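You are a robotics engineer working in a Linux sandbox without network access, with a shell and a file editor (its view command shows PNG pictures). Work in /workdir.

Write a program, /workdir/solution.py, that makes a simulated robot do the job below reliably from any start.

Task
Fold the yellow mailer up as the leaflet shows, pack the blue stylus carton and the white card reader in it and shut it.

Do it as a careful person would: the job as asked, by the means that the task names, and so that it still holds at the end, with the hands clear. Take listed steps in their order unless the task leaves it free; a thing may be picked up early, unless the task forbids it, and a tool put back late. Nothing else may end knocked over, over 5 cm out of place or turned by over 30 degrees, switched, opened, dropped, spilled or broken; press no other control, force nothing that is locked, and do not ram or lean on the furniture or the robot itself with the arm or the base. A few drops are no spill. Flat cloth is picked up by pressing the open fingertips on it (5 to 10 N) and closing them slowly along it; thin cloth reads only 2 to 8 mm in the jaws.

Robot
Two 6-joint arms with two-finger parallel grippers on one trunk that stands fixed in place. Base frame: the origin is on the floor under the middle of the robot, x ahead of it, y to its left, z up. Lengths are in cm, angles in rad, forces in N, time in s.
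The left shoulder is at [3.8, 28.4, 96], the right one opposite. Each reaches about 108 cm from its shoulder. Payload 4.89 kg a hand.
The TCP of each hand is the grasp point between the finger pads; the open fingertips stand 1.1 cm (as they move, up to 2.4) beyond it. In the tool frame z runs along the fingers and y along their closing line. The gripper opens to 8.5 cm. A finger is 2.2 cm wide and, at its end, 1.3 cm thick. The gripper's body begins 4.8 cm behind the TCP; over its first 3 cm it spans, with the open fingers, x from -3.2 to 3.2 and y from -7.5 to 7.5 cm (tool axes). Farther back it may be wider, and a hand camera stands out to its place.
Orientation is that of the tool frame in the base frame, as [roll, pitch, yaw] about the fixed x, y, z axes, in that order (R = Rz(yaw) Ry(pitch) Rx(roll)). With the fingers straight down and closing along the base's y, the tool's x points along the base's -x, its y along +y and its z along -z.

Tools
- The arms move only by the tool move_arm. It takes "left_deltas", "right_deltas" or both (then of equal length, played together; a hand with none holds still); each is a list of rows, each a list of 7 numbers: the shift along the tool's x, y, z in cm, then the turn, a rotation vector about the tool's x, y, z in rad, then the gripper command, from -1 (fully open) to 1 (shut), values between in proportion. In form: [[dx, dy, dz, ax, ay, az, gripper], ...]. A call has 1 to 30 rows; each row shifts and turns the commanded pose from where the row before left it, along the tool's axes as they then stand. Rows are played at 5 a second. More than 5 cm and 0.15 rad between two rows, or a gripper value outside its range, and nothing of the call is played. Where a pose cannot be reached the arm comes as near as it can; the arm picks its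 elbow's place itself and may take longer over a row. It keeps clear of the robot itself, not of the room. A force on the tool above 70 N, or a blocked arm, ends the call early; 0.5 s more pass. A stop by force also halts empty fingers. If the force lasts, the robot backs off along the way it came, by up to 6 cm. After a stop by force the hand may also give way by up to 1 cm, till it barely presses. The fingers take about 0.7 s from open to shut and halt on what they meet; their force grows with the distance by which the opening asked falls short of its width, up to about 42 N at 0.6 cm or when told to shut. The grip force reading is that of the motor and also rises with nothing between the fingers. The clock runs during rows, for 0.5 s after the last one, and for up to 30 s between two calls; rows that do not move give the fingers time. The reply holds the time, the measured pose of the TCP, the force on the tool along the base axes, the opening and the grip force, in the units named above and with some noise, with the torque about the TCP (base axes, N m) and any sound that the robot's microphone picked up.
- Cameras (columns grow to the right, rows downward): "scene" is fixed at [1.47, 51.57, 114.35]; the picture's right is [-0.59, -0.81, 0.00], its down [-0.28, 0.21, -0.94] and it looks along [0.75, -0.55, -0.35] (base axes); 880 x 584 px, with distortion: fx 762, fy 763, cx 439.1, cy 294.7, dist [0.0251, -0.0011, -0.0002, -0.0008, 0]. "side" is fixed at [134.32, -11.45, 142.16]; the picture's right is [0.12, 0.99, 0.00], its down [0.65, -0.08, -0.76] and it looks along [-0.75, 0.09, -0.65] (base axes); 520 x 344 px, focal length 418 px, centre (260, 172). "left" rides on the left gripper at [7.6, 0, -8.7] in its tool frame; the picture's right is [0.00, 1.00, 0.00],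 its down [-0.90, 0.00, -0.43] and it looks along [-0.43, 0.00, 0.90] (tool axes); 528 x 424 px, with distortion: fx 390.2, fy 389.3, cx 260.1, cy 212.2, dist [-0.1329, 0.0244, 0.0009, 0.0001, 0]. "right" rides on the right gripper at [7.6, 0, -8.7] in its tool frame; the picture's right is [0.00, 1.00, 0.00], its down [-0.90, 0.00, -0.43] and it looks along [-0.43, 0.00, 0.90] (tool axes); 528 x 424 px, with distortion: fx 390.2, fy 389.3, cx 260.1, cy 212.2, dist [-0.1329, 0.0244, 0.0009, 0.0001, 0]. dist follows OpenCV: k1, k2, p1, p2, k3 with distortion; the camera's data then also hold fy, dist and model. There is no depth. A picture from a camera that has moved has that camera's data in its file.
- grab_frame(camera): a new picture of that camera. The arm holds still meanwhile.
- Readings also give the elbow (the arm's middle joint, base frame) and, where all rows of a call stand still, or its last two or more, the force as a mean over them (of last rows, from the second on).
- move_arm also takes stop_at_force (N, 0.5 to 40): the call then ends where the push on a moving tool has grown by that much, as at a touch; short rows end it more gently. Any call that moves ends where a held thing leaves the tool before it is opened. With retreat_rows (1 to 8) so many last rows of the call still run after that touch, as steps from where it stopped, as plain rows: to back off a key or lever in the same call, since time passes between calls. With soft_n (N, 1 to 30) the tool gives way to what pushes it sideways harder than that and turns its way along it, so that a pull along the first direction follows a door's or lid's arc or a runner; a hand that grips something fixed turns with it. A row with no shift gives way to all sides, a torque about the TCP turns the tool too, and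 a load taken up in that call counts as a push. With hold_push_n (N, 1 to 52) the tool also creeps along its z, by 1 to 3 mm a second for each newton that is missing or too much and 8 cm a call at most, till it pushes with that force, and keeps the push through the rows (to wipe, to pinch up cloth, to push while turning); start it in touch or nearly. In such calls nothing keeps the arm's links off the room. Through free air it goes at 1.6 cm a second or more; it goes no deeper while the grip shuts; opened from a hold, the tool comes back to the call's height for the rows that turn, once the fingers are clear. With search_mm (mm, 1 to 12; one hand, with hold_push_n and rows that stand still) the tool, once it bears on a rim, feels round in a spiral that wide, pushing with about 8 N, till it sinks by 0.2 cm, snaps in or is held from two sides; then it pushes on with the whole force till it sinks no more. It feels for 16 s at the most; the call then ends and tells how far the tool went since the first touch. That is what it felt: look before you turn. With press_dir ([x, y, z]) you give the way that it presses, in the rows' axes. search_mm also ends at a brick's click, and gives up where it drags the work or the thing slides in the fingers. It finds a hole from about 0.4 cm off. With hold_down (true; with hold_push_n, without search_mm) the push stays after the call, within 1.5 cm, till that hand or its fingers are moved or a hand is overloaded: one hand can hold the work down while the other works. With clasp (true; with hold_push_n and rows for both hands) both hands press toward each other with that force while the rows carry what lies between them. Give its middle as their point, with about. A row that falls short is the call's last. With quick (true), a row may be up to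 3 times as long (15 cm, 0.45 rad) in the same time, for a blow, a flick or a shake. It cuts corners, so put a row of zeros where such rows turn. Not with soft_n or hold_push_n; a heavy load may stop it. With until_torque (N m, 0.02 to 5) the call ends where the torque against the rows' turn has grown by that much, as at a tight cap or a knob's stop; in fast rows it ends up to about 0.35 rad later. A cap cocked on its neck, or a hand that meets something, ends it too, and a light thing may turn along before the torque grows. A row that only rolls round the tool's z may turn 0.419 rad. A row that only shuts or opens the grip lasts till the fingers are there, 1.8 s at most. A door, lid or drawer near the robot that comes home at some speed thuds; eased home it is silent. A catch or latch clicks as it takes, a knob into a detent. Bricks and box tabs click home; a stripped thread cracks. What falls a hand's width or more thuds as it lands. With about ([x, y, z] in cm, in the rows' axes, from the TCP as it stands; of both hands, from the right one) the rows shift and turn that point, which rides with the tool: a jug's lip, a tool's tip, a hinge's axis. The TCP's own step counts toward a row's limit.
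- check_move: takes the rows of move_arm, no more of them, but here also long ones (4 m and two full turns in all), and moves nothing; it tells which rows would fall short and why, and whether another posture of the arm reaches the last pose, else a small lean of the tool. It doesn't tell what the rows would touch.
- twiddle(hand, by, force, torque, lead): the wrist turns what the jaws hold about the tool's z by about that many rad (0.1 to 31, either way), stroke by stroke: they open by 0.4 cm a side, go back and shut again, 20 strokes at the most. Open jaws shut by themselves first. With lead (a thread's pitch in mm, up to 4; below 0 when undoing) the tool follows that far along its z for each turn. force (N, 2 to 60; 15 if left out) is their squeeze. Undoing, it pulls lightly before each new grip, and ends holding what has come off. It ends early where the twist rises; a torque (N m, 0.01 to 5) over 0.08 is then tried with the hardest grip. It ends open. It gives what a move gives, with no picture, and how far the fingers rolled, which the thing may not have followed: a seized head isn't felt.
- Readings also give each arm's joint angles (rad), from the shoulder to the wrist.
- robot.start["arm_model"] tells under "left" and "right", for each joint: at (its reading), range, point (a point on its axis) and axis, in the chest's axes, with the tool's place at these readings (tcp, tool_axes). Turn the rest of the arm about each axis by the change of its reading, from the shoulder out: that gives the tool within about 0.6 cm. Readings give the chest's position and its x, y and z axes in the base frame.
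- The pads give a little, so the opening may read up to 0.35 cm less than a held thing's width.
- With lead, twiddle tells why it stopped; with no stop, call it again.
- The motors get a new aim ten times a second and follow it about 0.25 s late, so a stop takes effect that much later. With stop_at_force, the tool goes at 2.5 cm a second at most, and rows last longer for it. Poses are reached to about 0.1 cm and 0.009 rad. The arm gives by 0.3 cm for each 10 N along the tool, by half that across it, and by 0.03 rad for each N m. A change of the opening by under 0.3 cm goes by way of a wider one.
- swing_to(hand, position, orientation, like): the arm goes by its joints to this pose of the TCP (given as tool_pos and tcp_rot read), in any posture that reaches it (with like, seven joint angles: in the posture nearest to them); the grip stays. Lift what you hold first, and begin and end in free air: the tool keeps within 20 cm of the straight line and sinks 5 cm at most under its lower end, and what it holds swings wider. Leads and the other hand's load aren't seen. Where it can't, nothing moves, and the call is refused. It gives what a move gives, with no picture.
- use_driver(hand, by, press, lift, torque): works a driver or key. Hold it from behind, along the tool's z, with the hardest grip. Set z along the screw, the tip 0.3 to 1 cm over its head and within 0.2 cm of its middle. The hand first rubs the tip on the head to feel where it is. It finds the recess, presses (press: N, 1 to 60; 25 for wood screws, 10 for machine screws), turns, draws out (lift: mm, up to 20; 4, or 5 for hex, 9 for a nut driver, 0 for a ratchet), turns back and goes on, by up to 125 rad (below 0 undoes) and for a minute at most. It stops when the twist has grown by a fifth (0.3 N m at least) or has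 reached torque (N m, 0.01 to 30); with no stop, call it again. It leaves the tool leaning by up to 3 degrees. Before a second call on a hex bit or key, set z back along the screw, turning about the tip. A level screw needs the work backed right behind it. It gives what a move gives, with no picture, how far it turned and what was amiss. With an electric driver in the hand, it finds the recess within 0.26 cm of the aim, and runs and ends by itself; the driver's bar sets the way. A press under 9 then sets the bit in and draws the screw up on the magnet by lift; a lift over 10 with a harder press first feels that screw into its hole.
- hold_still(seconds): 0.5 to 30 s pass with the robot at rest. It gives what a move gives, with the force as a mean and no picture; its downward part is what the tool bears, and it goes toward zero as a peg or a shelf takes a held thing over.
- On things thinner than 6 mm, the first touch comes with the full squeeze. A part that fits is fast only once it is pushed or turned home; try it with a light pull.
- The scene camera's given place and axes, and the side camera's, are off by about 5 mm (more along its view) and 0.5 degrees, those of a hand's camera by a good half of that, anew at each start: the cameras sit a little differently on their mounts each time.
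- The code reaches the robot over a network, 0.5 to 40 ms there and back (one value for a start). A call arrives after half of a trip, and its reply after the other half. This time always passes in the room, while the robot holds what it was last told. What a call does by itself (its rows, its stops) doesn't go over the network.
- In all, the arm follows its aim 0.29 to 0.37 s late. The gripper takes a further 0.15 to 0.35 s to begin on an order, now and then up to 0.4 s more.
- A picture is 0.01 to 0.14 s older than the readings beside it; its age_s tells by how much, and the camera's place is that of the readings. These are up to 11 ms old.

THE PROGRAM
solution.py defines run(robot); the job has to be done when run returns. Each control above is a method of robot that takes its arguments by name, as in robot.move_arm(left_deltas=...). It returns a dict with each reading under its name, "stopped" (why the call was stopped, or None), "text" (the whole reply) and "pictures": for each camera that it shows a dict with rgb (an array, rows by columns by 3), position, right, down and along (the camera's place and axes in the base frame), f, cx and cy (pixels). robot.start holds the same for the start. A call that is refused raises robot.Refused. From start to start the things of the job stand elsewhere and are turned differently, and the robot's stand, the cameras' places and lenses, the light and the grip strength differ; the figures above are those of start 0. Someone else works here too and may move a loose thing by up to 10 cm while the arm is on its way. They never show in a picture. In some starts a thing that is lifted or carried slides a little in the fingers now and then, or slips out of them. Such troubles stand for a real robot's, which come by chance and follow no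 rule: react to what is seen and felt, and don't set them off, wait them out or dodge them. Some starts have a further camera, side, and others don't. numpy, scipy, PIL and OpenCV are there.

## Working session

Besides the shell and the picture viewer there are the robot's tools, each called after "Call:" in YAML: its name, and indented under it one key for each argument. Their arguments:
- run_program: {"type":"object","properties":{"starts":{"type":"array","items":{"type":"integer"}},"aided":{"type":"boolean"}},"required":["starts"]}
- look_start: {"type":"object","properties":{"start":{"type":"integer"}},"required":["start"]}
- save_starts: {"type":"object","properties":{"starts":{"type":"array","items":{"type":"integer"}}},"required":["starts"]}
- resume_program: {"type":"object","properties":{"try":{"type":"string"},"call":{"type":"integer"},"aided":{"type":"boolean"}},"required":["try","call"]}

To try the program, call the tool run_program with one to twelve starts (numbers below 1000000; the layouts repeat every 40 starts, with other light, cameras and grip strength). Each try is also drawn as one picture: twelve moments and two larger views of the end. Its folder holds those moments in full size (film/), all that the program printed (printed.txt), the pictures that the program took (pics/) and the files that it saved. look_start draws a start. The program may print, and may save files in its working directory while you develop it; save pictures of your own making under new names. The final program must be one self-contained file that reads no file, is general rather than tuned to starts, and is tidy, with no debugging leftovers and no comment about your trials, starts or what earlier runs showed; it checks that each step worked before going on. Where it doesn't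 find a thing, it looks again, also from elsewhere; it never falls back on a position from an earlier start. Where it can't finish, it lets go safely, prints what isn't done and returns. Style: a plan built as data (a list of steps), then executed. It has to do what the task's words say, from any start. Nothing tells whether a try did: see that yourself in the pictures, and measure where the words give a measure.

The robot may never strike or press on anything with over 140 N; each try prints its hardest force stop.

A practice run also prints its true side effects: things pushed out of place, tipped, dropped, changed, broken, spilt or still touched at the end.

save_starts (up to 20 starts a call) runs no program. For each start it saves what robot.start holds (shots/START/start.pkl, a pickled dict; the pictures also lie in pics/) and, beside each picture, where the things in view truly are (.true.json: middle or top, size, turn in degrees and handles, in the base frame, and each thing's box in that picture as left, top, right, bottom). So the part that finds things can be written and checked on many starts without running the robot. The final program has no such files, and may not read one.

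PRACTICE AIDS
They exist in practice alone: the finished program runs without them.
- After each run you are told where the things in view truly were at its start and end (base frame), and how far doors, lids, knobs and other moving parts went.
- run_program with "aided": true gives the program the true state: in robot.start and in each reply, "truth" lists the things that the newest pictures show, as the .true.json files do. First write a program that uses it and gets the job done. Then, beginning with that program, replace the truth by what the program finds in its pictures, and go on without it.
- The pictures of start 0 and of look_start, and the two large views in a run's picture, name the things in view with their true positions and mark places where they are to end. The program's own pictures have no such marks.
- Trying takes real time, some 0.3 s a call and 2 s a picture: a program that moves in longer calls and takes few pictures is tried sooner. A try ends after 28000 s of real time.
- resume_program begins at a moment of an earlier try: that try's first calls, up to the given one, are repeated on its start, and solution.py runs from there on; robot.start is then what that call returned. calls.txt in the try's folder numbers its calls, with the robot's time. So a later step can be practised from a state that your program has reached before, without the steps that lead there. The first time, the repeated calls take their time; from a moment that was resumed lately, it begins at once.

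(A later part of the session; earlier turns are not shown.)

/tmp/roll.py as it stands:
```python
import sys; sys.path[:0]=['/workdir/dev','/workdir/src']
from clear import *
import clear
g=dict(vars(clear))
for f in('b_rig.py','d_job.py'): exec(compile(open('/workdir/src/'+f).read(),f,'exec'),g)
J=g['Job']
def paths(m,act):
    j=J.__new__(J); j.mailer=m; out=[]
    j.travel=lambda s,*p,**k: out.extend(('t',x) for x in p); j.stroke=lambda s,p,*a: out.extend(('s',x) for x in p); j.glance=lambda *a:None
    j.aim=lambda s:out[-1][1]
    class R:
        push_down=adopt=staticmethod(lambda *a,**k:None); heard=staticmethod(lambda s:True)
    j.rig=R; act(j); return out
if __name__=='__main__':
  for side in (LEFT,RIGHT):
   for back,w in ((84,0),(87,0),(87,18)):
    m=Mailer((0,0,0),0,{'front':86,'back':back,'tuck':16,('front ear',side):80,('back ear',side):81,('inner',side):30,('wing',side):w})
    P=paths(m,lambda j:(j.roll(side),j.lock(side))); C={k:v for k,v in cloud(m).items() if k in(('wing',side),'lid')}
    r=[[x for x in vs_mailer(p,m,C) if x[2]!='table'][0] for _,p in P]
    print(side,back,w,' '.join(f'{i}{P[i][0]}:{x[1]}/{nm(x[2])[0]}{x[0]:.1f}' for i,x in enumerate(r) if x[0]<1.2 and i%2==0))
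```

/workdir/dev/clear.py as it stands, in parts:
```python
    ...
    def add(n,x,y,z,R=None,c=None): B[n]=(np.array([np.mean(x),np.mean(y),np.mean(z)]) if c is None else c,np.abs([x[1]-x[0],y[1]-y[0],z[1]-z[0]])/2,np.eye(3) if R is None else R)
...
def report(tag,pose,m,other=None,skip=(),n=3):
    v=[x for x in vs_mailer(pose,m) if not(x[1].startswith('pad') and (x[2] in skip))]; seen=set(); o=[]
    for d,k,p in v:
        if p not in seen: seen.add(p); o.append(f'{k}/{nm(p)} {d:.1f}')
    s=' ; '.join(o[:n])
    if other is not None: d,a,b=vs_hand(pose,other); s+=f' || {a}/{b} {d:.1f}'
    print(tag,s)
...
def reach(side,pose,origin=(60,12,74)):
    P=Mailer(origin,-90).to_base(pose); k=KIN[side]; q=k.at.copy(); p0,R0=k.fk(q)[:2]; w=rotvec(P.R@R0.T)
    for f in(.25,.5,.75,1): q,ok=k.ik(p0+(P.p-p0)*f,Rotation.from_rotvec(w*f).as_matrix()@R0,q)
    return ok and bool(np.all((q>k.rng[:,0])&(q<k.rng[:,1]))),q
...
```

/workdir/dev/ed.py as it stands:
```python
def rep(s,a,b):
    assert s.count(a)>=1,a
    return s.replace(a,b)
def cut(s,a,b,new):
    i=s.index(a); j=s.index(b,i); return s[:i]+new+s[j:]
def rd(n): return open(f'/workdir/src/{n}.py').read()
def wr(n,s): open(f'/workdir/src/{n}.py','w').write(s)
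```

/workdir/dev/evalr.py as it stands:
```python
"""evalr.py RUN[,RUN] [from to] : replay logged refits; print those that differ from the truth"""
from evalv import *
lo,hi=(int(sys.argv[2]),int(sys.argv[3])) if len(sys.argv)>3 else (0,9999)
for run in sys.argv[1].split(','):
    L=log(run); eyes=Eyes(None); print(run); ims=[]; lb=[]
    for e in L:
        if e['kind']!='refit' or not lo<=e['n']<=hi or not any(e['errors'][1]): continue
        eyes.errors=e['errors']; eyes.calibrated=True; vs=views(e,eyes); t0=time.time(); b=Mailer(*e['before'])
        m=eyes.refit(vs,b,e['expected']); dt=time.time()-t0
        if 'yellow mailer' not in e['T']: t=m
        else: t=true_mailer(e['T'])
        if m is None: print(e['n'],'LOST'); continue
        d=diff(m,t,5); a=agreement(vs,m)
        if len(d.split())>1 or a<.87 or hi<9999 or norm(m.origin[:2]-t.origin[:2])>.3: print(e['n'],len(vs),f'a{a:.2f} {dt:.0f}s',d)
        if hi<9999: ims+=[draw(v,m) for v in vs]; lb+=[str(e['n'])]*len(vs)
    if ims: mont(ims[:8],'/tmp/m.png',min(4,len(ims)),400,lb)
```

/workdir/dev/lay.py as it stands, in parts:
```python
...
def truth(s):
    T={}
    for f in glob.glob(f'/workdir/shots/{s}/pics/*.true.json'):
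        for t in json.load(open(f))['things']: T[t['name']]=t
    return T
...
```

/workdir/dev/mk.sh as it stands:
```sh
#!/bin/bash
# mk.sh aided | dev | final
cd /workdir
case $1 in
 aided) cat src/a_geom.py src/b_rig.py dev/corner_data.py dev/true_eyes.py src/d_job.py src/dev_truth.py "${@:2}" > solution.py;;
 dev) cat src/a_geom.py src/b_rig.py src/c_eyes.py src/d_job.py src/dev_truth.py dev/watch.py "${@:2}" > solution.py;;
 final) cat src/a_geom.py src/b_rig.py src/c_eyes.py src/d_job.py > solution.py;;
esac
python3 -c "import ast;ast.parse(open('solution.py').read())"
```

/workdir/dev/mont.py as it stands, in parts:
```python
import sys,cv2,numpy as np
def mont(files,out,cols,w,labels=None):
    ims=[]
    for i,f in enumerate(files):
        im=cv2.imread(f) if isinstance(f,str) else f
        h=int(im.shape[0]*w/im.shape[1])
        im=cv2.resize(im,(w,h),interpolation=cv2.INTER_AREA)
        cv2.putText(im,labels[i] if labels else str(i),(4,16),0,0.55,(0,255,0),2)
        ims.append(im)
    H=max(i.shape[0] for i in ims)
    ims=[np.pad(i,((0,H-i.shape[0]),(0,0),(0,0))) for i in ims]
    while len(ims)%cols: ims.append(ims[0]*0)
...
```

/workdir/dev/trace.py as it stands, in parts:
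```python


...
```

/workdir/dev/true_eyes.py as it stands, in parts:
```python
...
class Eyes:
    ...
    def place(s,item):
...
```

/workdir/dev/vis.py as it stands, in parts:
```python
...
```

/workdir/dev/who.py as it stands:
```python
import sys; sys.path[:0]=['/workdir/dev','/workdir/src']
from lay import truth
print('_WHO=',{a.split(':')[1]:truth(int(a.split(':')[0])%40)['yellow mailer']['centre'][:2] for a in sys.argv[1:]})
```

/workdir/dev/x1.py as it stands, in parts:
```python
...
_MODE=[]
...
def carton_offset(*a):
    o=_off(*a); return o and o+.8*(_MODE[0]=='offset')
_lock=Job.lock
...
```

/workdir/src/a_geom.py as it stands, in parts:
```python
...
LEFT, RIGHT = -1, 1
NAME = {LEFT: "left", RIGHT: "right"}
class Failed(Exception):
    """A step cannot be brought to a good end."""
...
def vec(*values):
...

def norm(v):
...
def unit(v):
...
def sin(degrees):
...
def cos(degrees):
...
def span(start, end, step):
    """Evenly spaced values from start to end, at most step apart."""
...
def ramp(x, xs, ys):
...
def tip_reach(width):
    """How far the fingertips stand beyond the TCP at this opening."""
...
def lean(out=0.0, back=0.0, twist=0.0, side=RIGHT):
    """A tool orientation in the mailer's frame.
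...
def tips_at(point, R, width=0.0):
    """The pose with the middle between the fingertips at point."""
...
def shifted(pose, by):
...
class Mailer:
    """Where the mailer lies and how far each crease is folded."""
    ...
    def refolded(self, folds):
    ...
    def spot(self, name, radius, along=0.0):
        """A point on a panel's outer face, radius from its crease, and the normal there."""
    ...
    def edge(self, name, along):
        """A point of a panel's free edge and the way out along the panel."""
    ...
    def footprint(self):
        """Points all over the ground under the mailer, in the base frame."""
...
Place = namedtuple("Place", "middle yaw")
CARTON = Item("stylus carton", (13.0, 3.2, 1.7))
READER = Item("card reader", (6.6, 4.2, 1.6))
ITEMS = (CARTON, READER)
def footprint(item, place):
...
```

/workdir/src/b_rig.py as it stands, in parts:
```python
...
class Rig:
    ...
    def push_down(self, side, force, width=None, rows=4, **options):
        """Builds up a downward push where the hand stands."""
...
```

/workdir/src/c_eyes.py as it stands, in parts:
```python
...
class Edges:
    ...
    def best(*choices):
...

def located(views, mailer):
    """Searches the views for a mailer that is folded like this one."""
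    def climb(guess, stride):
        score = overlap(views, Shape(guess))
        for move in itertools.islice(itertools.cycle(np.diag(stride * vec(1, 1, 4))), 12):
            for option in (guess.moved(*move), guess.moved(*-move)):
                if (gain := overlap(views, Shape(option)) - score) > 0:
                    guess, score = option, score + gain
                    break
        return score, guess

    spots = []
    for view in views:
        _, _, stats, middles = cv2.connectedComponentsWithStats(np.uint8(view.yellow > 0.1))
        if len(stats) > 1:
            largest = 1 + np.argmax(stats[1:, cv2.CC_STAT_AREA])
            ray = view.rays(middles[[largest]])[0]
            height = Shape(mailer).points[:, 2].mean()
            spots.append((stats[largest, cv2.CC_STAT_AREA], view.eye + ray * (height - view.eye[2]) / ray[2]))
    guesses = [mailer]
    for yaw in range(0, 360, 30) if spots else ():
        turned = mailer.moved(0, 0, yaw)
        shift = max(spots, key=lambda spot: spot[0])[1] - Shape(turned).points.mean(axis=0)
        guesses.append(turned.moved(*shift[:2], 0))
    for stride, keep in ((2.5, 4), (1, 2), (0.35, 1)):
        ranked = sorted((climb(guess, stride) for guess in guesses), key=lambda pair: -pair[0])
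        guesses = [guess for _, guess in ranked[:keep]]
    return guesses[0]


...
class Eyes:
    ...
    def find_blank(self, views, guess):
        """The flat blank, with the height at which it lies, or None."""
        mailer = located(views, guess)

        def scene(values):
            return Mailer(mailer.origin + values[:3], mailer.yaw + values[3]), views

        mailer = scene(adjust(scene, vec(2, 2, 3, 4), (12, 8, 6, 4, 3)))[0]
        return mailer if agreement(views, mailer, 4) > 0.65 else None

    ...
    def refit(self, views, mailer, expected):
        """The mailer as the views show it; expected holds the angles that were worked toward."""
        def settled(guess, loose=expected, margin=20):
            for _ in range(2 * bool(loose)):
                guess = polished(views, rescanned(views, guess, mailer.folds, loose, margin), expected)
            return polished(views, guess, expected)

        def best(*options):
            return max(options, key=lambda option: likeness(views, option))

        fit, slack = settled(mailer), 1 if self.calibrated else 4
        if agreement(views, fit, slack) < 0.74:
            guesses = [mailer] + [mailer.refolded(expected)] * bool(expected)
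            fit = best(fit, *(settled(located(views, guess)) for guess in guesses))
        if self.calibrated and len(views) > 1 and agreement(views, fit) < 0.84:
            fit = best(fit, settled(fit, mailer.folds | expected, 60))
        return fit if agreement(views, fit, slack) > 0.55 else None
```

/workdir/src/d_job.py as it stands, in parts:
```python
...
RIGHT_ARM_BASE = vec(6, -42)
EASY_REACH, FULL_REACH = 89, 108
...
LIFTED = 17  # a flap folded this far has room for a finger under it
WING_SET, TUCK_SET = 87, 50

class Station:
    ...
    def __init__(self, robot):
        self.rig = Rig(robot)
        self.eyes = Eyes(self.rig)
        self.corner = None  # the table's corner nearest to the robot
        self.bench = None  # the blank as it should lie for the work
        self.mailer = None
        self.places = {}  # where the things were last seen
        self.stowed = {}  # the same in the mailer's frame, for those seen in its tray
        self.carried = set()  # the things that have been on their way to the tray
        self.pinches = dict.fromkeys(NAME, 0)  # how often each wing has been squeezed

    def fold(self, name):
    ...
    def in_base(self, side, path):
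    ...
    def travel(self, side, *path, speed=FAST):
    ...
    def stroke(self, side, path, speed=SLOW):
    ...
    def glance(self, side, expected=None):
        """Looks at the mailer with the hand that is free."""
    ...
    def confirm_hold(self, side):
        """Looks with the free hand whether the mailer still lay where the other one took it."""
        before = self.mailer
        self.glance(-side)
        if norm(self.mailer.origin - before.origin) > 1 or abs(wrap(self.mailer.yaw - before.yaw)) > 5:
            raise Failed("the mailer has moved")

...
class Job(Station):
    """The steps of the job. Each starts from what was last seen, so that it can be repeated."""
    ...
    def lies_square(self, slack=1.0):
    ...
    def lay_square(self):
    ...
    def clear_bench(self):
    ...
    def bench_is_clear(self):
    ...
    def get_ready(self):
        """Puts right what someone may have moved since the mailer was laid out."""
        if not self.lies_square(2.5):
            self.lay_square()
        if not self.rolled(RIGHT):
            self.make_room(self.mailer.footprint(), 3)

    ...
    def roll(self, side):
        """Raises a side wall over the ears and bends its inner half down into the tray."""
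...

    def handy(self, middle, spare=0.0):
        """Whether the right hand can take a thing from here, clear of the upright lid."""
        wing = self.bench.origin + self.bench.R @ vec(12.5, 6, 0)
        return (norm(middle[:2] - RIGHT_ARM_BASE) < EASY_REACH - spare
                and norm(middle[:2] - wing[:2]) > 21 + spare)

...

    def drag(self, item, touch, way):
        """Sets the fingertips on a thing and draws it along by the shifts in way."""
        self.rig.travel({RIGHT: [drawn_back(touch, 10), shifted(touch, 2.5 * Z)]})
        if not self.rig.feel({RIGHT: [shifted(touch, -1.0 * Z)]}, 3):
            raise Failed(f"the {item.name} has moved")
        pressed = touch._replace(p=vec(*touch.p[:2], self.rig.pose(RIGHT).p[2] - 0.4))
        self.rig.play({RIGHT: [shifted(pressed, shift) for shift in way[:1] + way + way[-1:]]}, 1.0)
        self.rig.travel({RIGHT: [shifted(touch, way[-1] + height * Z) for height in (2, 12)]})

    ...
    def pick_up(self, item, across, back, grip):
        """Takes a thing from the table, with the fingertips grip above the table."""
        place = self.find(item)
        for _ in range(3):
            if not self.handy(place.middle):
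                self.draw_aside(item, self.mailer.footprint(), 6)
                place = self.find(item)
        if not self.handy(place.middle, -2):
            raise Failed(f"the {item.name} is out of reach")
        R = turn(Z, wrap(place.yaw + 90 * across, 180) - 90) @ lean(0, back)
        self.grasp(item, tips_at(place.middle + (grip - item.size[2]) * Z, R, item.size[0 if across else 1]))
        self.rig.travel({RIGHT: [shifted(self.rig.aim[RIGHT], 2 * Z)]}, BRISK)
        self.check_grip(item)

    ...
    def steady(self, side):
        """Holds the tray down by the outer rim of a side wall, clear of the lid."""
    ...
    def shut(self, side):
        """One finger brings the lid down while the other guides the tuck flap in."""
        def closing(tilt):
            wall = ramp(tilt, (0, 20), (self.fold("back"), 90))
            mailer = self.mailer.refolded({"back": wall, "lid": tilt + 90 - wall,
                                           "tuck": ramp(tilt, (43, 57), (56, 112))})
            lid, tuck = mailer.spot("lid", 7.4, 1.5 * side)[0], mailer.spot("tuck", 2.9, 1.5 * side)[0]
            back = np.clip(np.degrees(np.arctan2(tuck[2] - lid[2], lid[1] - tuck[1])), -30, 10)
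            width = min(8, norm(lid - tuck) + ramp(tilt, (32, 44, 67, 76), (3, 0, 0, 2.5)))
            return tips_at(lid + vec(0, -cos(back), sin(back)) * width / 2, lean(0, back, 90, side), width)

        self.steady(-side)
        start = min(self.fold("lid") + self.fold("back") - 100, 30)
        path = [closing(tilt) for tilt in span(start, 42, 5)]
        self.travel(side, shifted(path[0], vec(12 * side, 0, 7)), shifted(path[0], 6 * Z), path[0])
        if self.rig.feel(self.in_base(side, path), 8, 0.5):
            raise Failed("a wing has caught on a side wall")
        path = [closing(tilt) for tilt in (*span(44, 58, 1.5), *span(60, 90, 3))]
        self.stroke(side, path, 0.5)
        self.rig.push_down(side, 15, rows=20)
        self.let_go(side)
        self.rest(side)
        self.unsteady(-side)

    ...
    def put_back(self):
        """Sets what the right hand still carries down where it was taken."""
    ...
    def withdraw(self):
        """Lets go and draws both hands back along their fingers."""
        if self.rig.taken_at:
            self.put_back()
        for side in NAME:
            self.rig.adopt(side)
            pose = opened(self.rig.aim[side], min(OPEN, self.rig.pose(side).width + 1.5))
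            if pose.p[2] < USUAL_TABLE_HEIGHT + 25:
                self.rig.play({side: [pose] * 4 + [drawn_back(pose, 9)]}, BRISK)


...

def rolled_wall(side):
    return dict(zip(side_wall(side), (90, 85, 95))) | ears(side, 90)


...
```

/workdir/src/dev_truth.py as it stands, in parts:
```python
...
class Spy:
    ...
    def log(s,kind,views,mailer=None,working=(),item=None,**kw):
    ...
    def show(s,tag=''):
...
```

View /tmp/m.png

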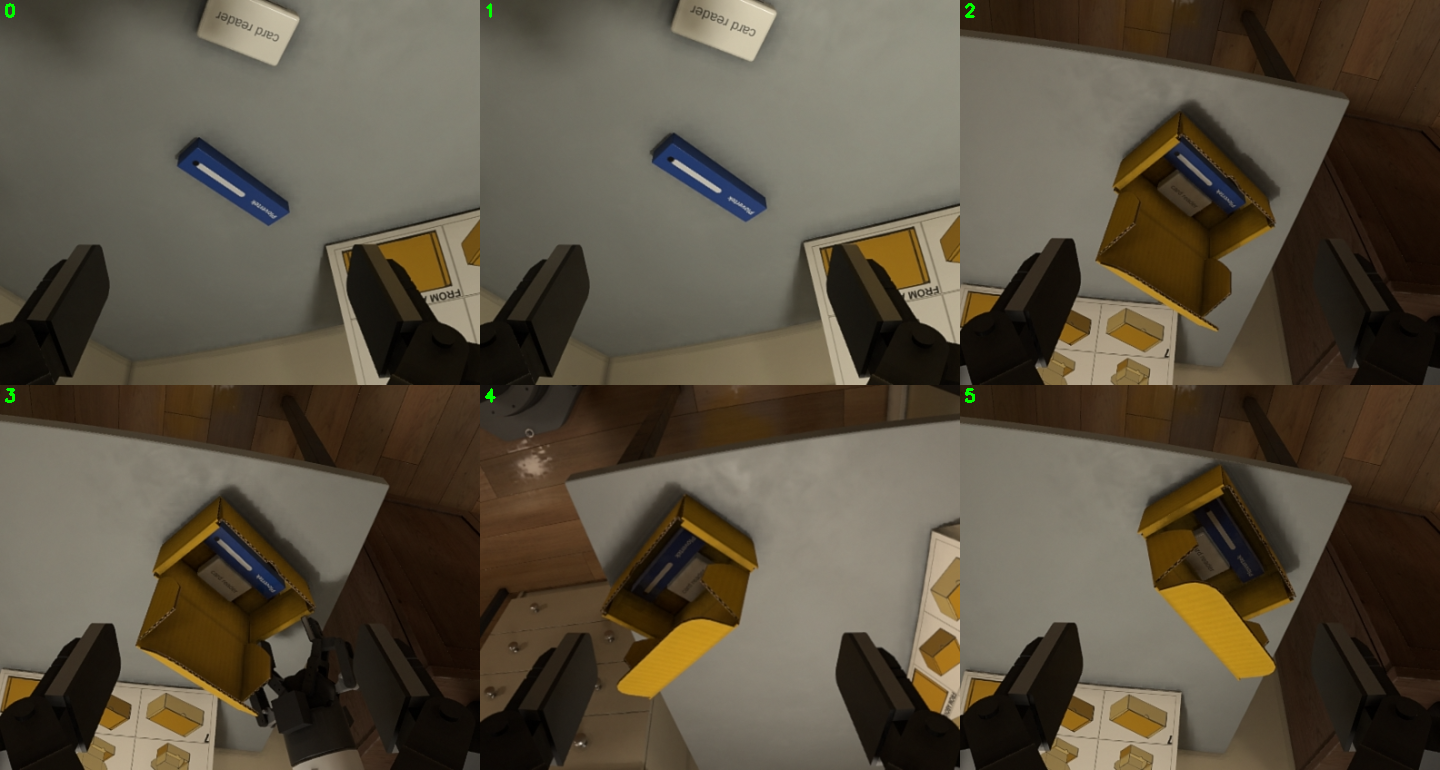

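```bash
cd /workdir/dev && cat corner_data.py | head -5 | cut -c1-600; cat > /tmp/e3.py <<'E'
import sys; sys.path.insert(0,'/workdir/dev')
from ed import *
s=rd('d_job')
s=cut(s,'''                                           "tuck": ramp(tilt, (43''','        self.rig.push_down(side, 15','''                                           "tuck": ramp(tilt, (50, 57), (52, 112))})
            lid, tuck = mailer.spot("lid", 7.4, 1.5 * side)[0], mailer.spot("tuck", 2.9, 1.5 * side)[0]
            back = np.degrees(np.arctan2(tuck[2] - lid[2], lid[1] - tuck[1]))
            back = np.clip(back + ramp(tilt, (48, 52), (4, 0)), -30, 15)
            width = min(8.3, norm(lid - tuck) + ramp(tilt, (46, 50, 67, 76), (3.3, 0, 0, 2.5)))
            return tips_at(lid + vec(0, -cos(back), sin(back)) * width / 2, lean(0, back, 90, side), width)

        self.steady(-side)
        start = min(self.fold("lid") + self.fold("back") - 100, 30)
        path = [closing(tilt) for tilt in span(start, 46, 5)]
        self.travel(side, shifted(path[0], vec(12 * side, 0, 7)), shifted(path[0], 6 * Z), path[0])
        if self.rig.feel(self.in_base(side, path), 10, 0.5):
            raise Failed("the lid has caught on something")
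        self.stroke(side, [closing(tilt) for tilt in (*span(46, 57, 0.5), 57, 57, *span(57, 90, 3))], 0.5)
''')
s=rep(s,"WING_SET, TUCK_SET = 87, 50","WING_SET, TUCK_SET = 86, 52")
s=rep(s,'''        """Lets go and draws both hands back along their fingers."""
        if self.rig.taken_at:
            self.put_back()
        for side in NAME:''','''        """Lets go and draws both hands back along their fingers, the one that holds down last."""
        if self.rig.taken_at:
            self.put_back()
        for side in sorted(NAME, key=lambda side: side == self.holder):''')
s=rep(s,'''        self.pinches = dict''','''        self.holder = None  # the hand that last took hold of the mailer
        self.pinches = dict''')
s=rep(s,'''        before = self.mailer
        self.glance(-side)''','''        before, self.holder = self.mailer, side
        self.glance(-side)''')
s=cut(s,'    def handy(self','    def drag(self','''    def awkwardness(self, middle):
        """How far a thing here is beyond the right hand's easy reach or too near the upright lid."""
        wing = self.bench.origin + self.bench.R @ vec(12.5, 6, 0)
        return max(norm(middle[:2] - RIGHT_ARM_BASE) - EASY_REACH, 21 - norm(middle[:2] - wing[:2]))

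    def way_aside(self, item, keep_off, room):
        """Shifts that take a thing, round what is in its way, to a free and handy place."""
        middle, shape = self.places[item].middle[:2], footprint(item, self.places[item])
        other = cKDTree(np.vstack([footprint(thing, self.places[thing]) for thing in ITEMS if thing != item]))
        mailer, keep_off = cKDTree(self.mailer.footprint()), cKDTree(keep_off)

        def gaps(shift):
            """To the other thing, the mailer, the table's edge and the limit of reach."""
            moved = shape + shift
            return vec(other.query(moved)[0].min(), mailer.query(moved)[0].min(),
                       ((moved - self.corner) @ unit(vec(1, 1))).min(),
                       105 - norm(middle + shift - RIGHT_ARM_BASE))

        def drawback(shift):
            lacks = vec(4.5 - other.query(shape + shift)[0].min(),
                        room + 1.5 - keep_off.query(shape + shift)[0].min(),
                        middle[1] + shift[1] - self.corner[1] + 8,
                        self.awkwardness(middle + shift) + 1.5)
            return np.maximum(0, lacks) @ (10, 10, 10, 15)

        least = np.minimum(2, gaps((0, 0)) - 0.2)
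        frontier, ways = [(0.0, [(0, 0)])], {}
        while frontier and frontier[0][0] < 50:
            length, way = heapq.heappop(frontier)
            if way[-1] not in ways and (gaps(way[-1]) >= least).all():
                ways[way[-1]] = length + drawback(way[-1]), way
                for step in itertools.product((-2, 0, 2), repeat=2):
                    heapq.heappush(frontier, (length + norm(step), way + [tuple(np.add(way[-1], step))]))
        return [vec(*shift, 0) for shift in min(ways.values())[1]]

''')
s=rep(s,"            if not self.handy(place.middle):","            if self.awkwardness(place.middle) > 0:")
s=rep(s,"        if not self.handy(place.middle, -2):","        if self.awkwardness(place.middle) > 2:")
wr('d_job',s)
s=rd('c_eyes')
s=rep(s,'''def located(views, mailer):
    """Searches the views for a mailer that is folded like this one."""''','''def located(views, mailer, swings):
    """Searches the views for a mailer that is folded like this one and turned by about one of swings."""''')
s=rep(s,"for yaw in range(0, 360, 30) if spots else ():","for yaw in swings if spots else ():")
s=rep(s,"located(views, guess)\n","located(views, guess, range(0, 360, 30))\n")
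s=rep(s,"            fit = best(fit, *(settled(located(views, guess)) for guess in guesses))","            swings = (-15, 0, 15) if self.calibrated else range(0, 360, 30)\n            fit = best(fit, *(settled(located(views, guess, swings)) for guess in guesses))")
wr('c_eyes',s)
E
python3 /tmp/e3.py; cat > /tmp/shut.py <<'E'
exec(open('/tmp/roll.py').read().split("if __name__")[0])
m=Mailer((0,0,0),0,{'front':85,'back':85,'tuck':60}|g['rolled_wall'](1)|g['rolled_wall'](-1)|g['both']('wing',90))
j=J.__new__(J); j.mailer=m; P=[]; H=[]
j.steady=lambda s:H.append(tips_at((9.4*s,-.3,5.95),lean(17,0,90,s),6.5)); j.travel=lambda *a,**k:None; j.stroke=lambda s,p,*a:P.extend(p); j.in_base=lambda s,p:p; j.let_go=j.rest=j.unsteady=lambda *a:None
class R:
    feel=staticmethod(lambda p,*a:P.extend(p)); push_down=staticmethod(lambda *a,**k:None)
j.rig=R; j.shut(RIGHT)
T=[*span(-15,46,5),*span(46,57,.5),57,57,*span(57,90,3)]
for t,p in list(zip(T,P))[::2]:
    wall=ramp(t,(0,20),(85,90)); o=[]
    for a in (52,60,70):
        mm=m.refolded({'back':wall,'lid':max(0,t+90-wall),'tuck':a}); e=p.R.T@(mm.edge('tuck',1.5)[0]-p.p); o.append(f'{p.width/2-abs(e[1]):5.1f},{e[2]-tip_reach(p.width):5.1f}')
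    mm=m.refolded({'back':wall,'lid':max(0,t+90-wall),'tuck':max(60,ramp(t,(50,57,66,90),(52,112,108,90)))})
    report(f'{t:5.1f} w{p.width:.1f} lean{np.degrees(np.arcsin(-p.R[1,2])):4.0f} edge(gap,below) '+' '.join(o),p,mm,H[0],skip=('lid','tuck'),n=2)
E
OMP_NUM_THREADS=1 python3 /tmp/shut.py; OMP_NUM_THREADS=1 python3 evalr.py 041_start44,041_start43 340 367 | cut -c1-150
```

```text
CORNERS=[((67.2,19.0),(39.5,15.4)),((64.1,-1.9),(36.7,11.7)),((67.2,7.2),(37,13.3)),((75.1,10.2),(39.8,15.9)),((67.5,3.9),(42,8.5)),((73.3,-.1),(39,9.2)),((63.9,6.0),(41,12.5))]
-15.0 w8.3 lean  15 edge(gap,below)   1.9, -5.0   1.6, -4.3   1.4, -3.5 link+/tuck 1.3 ; knuckle-/lid 2.4 || box/box 5.6
 -5.6 w8.3 lean  15 edge(gap,below)   3.1, -5.1   2.8, -4.4   2.6, -3.5 knuckle-/lid 1.6 ; knuckle-/tuck 1.6 || box/box 5.2
  3.8 w8.3 lean  15 edge(gap,below)   2.5, -4.2   2.3, -3.5   2.2, -2.6 knuckle-/lid 1.8 ; knuckle-/tuck 1.8 || box/box 4.9
 13.2 w8.3 lean  15 edge(gap,below)   1.9, -3.2   1.8, -2.5   1.8, -1.6 knuckle-/lid 2.2 ; knuckle-/tuck 2.2 || box/box 4.6
 22.5 w8.3 lean  15 edge(gap,below)   1.4, -2.1   1.5, -1.4   1.6, -0.5 knuckle-/lid 2.6 ; knuckle-/tuck 2.6 || box/box 4.2
 31.9 w8.3 lean  15 edge(gap,below)   1.2, -1.0   1.3, -0.3   1.6,  0.6 knuckle-/lid 3.0 ; knuckle-/tuck 3.0 || box/box 4.0
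 41.3 w8.3 lean  15 edge(gap,below)   1.1,  0.2   1.4,  0.9   1.8,  1.6 link-/lid 3.4 ; knuckle-/tuck 3.4 || box/box 3.8
 46.0 w8.3 lean  15 edge(gap,below)   1.2,  0.8   1.5,  1.4   2.0,  2.2 link-/lid 3.4 ; knuckle-/tuck 3.6 || box/box 3.7
 47.0 w7.5 lean  15 edge(gap,below)   0.4,  0.9   0.7,  1.5   1.2,  2.3 link-/lid 3.4 ; knuckle-/tuck 3.7 || box/box 3.7
 48.0 w6.7 lean  15 edge(gap,below)  -0.4,  1.0  -0.1,  1.7   0.5,  2.4 link-/lid 3.5 ; knuckle-/tuck 3.7 || box/box 3.7
 49.0 w5.9 lean  15 edge(gap,below)  -1.2,  1.1  -0.9,  1.8  -0.3,  2.5 link-/lid 3.5 ; knuckle-/tuck 3.8 || box/box 3.7
 50.0 w5.0 lean  14 edge(gap,below)  -2.0,  1.2  -1.7,  1.8  -1.1,  2.5 link-/lid 3.5 ; link-/tuck 3.8 || box/box 3.7
 51.0 w4.9 lean   8 edge(gap,below)  -2.3,  0.5  -2.0,  1.2  -1.5,  1.9 link-/lid 3.3 ; link+/tuck 3.5 || box/box 3.7
 52.0 w4.7 lean   1 edge(gap,below)  -2.5, -0.2  -2.3,  0.5  -1.9,  1.3 link-/lid 3.2 ; link-/tuck 3.3 || box/box 3.7
 53.0 w4.4 lean  -5 edge(gap,below)  -2.7, -0.8  -2.5, -0.1  -2.2,  0.7 link-/lid 3.0 ; link-/tuck 3.1 || box/box 3.6
 54.0 w4.2 lean -10 edge(gap,below)  -2.9, -1.4  -2.8, -0.7  -2.5,  0.2 link-/lid 2.8 ; link-/tuck 2.8 || box/box 3.7
 55.0 w3.9 lean -16 edge(gap,below)  -3.0, -2.0  -3.0, -1.2  -2.8, -0.4 link-/lid 2.6 ; link-/tuck 2.6 || box/box 4.0
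 56.0 w3.6 lean -22 edge(gap,below)  -3.1, -2.5  -3.1, -1.8  -3.0, -0.9 link-/lid 2.4 ; link-/tuck 2.4 || box/box 4.4
 57.0 w3.3 lean -28 edge(gap,below)  -3.2, -3.1  -3.3, -2.4  -3.2, -1.5 link-/lid 2.2 ; link-/tuck 2.2 || box/box 5.0
 57.0 w3.3 lean -28 edge(gap,below)  -3.2, -3.1  -3.3, -2.4  -3.2, -1.5 link-/lid 2.2 ; link-/tuck 2.2 || box/box 5.0
 60.0 w3.3 lean -30 edge(gap,below)  -3.2, -3.0  -3.3, -2.3  -3.2, -1.4 pad+/front 2.0 ; link-/lid 2.2 || box/box 5.3
 66.0 w3.3 lean -30 edge(gap,below)  -3.5, -2.3  -3.5, -1.6  -3.3, -0.7 pad+/front 1.2 ; link-/lid 2.5 || box/box 5.5
 72.0 w4.7 lean -30 edge(gap,below)  -2.3, -1.6  -2.2, -0.9  -2.0, -0.0 pad+/front 0.2 ; link-/lid 2.8 || box/box 6.1
 78.0 w5.8 lean -30 edge(gap,below)  -1.3, -0.9  -1.2, -0.1  -0.8,  0.7 pad+/front 1.4 ; link-/lid 3.0 || box/outer- 6.0
 84.0 w5.8 lean -30 edge(gap,below)  -1.4, -0.1  -1.1,  0.6  -0.7,  1.4 pad+/front 1.6 ; link-/lid 3.2 || box/outer- 5.8
 90.0 w5.8 lean -30 edge(gap,below)  -1.3,  0.6  -1.0,  1.3  -0.6,  2.1 pad+/front 1.7 ; pad+/table 2.8 || box/outer- 5.6
041_start44
353 2 a0.91 2s d(-0.01,0.07,0.3) feR84/89
358 1 a0.90 0s d(-0.05,0.08,0.2) feR84/89
366 2 a0.92 11s d(-0.02,0.11,0.0) feR84/89
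041_start43
346 2 a0.89 11s d(-0.07,0.07,-0.2) feL83/89 beL83/90 feR83/89
353 2 a0.70 21s d(-0.15,0.09,179.3) back83/91 lid41/12 tuck70/59 wingL119/88 feR83/89 beR117/90 wingR114/88
360 2 a0.70 19s d(-0.17,0.06,179.3) back82/91 lid43/12 tuck68/59 wingL120/88 feR84/89 beR117/90 wingR114/88
367 2 a0.70 17s d(-0.19,0.07,179.5) back82/91 lid43/12 tuck68/59 wingL120/88 beR118/90 wingR115/88
```

```bash
cd /workdir/dev && cat > /tmp/e4.py <<'E'
import sys; sys.path.insert(0,'/workdir/dev')
from ed import *
s=rd('d_job')
s=rep(s,"ramp(tilt, (50, 57), (52, 112))","ramp(tilt, (48, 56), (52, 112))")
s=rep(s,"ramp(tilt, (48, 52), (4, 0)), -30, 15)","ramp(tilt, (47, 51), (4, 0)), -30, 18)")
s=rep(s,"(46, 50, 67, 76), (3.3, 0, 0, 2.5)","(44, 48, 66, 74), (3.3, 0, 0, 2.5)")
s=rep(s,"span(start, 46, 5)","span(start, 44, 5)")
s=rep(s,"(*span(46, 57, 0.5), 57, 57, *span(57, 90, 3))","(*span(44, 48, 0.6), 48, *span(48, 56, 0.5), *span(56, 90, 3))")
wr('d_job',s)
E
python3 /tmp/e4.py; cat lay.py; python3 - <<'E'
import sys; sys.path[:0]=['/workdir/dev','/workdir/src']
from lay import truth
import collections
c=collections.Counter()
for s in range(40):
    T=truth(s); c.update(k for k in T if not k.startswith('yellow'))
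print(c.most_common(20))
for s in range(0,40,3):
    T=truth(s); print(s,[(k,T[k]['centre'][:2],T[k]['yaw']) for k in ('magnifying glass','book','leaflet') if k in T])
E
grep -h corner ../runs/03[89]*/printed.txt ../runs/04*/printed.txt
```

```text
import sys,json,glob,os; sys.path[:0]=['/workdir/src','/workdir/dev']
from a_geom import *
from vis import *
from mont import mont
def truth(s):
    T={}
    for f in glob.glob(f'/workdir/shots/{s}/pics/*.true.json'):
        for t in json.load(open(f))['things']: T[t['name']]=t
    return T
if __name__=='__main__':
  ims=[]
  for s in range(40):
    T=truth(s); f=f'/workdir/shots/{s}/pics/000_side.png'
    if not os.path.exists(f): f=f.replace('side','scene')
    im=ortho(load(f),(0,0,74),-Y,X,(-55,45),(30,125),2.4)[:,:,::-1].copy()
    im=np.clip(im*(110/max(30,np.median(im[110:170,100:160]))),0,255).astype(np.uint8)
    px=lambda p:(int((55-p[1])*2.4),int((125-p[0])*2.4))
    for x in range(40,125,20):
        for y in range(-40,55,20): cv2.circle(im,px((x,y)),1,(0,0,255),-1)
    ims.append(im)
  mont(ims,'/workdir/pics/lay.png',8,240)
[('blue stylus carton', 40), ('white card reader', 40), ('magnifying glass', 16), ('leaflet', 7), ('lid', 3), ('biscuit tin', 3), ('paperback', 3), ('book', 2)]
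0 []
3 [('magnifying glass', [66.5, -56.6], -131.0)]
6 [('leaflet', [96.3, 36.0], -45.0)]
9 [('magnifying glass', [66.5, -56.6], -131.0)]
12 [('magnifying glass', [66.5, -63.7], -131.0)]
15 []
18 [('magnifying glass', [66.5, -56.6], -131.0)]
21 []
24 [('magnifying glass', [66.5, -63.7], -131.0)]
27 []
30 [('magnifying glass', [70.0, -60.1], -131.0)]
33 [('magnifying glass', [66.5, -56.6], -131.0)]
36 []
39 [('leaflet', [94.6, 30.0], -45.0)]
corner [38.94 16.88]
corner [35.04 11.74]
corner [39.13 15.53]
corner [39.14 15.53]
corner [39.33 15.44]
corner [39.14 15.53]
corner [39.32 15.44]
corner [38.77 14.85]
```

```bash
cd /workdir/dev && cat > plan.py <<'E'
"""offline test of the making-room / dragging logic on all layouts, with random disturbances"""
import sys; sys.path[:0]=['/workdir/src','/workdir/dev']
from lay import truth
for f in('a_geom.py','b_rig.py','d_job.py'): exec(compile(open('/workdir/src/'+f).read(),f,'exec'))
np.set_printoptions(precision=1,suppress=True)
rng=np.random.default_rng(int(sys.argv[1])); drags=0
for S in range(40):
    T=truth(S); t=T['yellow mailer']; j=Job.__new__(Job); j.stowed={}; log=[]
    j.mailer=Mailer([*t['centre'][:2],74],t['yaw']); j.places={i:Place(vec(*T[n]['centre'][:2],74+i.size[2]),T[n]['yaw']) for i,n in((CARTON,'blue stylus carton'),(READER,'white card reader'))}
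    j.corner=vec(*T['magnifying glass']['centre'][:2])+(-27.3,71.9) if 'magnifying glass' in T else vec(*[(39.2,15.4),(35,11.7),(39.2,8.3)][rng.integers(3)])
    j.bench=Mailer((min(62,j.corner[0]+19.5),j.corner[1]+.5,74),-90)
    j.rest=j.look=j.check_grip=lambda *a:None; j.find=lambda i:j.places[i]
    def drag(item,touch,way): log.append(f'{item.name[:4]} {j.places[item].middle[:2]}->{(j.places[item].middle+way[-1])[:2]} n{len(way)}')
    j.drag=drag; j.slide=lambda poses:setattr(j,'mailer',poses[-3])
    def grasp(item,pose):
        o=[x for x in ITEMS if x!=item][0]; g=cKDTree(footprint(o,j.places[o])).query(footprint(item,j.places[item]))[0].min()
        if g<3.2: log.append(f'TIGHT {g:.1f}')
        j.stowed[item]=1; j.places[item]=Place(j.mailer.origin,0); raise StopIteration
    j.grasp=grasp
    def disturb(item):
        for _ in range(50):
            a=rng.uniform(0,360); p=j.places[item]._replace(middle=j.places[item].middle+rng.uniform(4,10)*vec(cos(a),sin(a),0)); f=footprint(item,p); o=[x for x in ITEMS if x!=item][0]
            if norm(p.middle[:2]-RIGHT_ARM_BASE)<108 and ((f-j.corner)@unit(vec(1,1))).min()>2 and cKDTree(np.vstack([footprint(o,j.places[o]),j.mailer.footprint()])).query(f)[0].min()>1.5: j.places[item]=p; log.append('moved'); return
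    try:
        j.lay_square(); j.clear_bench()
        if not j.bench_is_clear(): log.append('CROWDED')
        j.mailer=j.mailer.refolded({'front':85,'back':85}|rolled_wall(1)|rolled_wall(-1))
        for item in ITEMS:
            if int(sys.argv[1]) and rng.random()<.5: disturb(item)
            try: j.pick_up(item,item==READER,0,.6)
            except StopIteration: pass
    except Failed as e: log.append('FAILED '+str(e))
    drags+=sum('->' in x for x in log)
    if any(x[0].isupper() for x in log) or len(log)>4: print(S,j.corner,*log,sep=' | ')
print('drags',drags)
E
export OMP_NUM_THREADS=1; (timeout 500 python3 plan.py 0 > /tmp/a.txt 2>&1 & timeout 500 python3 plan.py 1 > /tmp/b.txt 2>&1; wait); cat /tmp/a.txt /tmp/b.txt | cut -c1-330
```

```text
8 | [46.2 15.3] | styl [97.3  2.4]->[87.3 -7.6] n6 | TIGHT 3.1
drags 50
8 | [46.2 15.3] | styl [97.3  2.4]->[87.3 -7.6] n6 | moved | styl [78.8 -8.2]->[86.8 -6.2] n5 | moved | card [ 98.  -13.7]->[ 90.  -17.7] n5
drags 58
```

```bash
cd /workdir && python3 - <<'E'
import sys; sys.path.insert(0,'/workdir/dev')
from ed import *
s=rd('d_job'); s=rep(s,"self.lies_square(2.5)","self.lies_square(3.5)"); wr('d_job',s)
s=open('dev/x1.py').read()
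s=rep(s,"o and o+.8*","None if o is None else o+.8*")
s=s[:s.index('_WHO=')]+'''_co=carry_out
def carry_out(job,step):
    if _MODE[0]=='slide' and step.title.startswith(('pack the stylus','roll the left')):
        job.bench=job.bench.moved(*((-2,-5,0) if 'roll' in step.title else (2,5,0))); job.lay_square(); job.rig.robot.show('slid')
    _co(job,step)
'''
open('dev/x1.py','w').write(s); open('dev/x1base.py','w').write(s)
E
python3 dev/who.py 44:offset 45:slide 46:plain >> dev/x1.py; cd dev;  OMP_NUM_THREADS=1 python3 fake.py 5 38.8 14.9 v 2>&1 | tail -9; cd ..; dev/mk.sh dev dev/trace.py dev/x1.py
```

```text
pack the stylus carton t=547 calls=204 pics=59
pack the card reader t=574 calls=216 pics=64
      fold_wing 734 -1 hits wingL link+ -0.5
fold the tuck flap and the left wing t=621 calls=234 pics=67
      fold_wing 734 1 hits wingR link- -0.5
fold the right wing t=653 calls=249 pics=70
tuck the lid in t=691 calls=263 pics=73
The mailer is folded, packed and shut.
GAPS raise_back 354 left leaflet 3.3; turn_ear 380 left leaflet 2.9; turn_ear 381 left leaflet 3.3; roll 437 left sideb 3.9; drag 562 right stretch 3.2; drag 563 right stretch 3.2; drag 566 right stretch 3.2; shut 785 right stretch 3.3
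```

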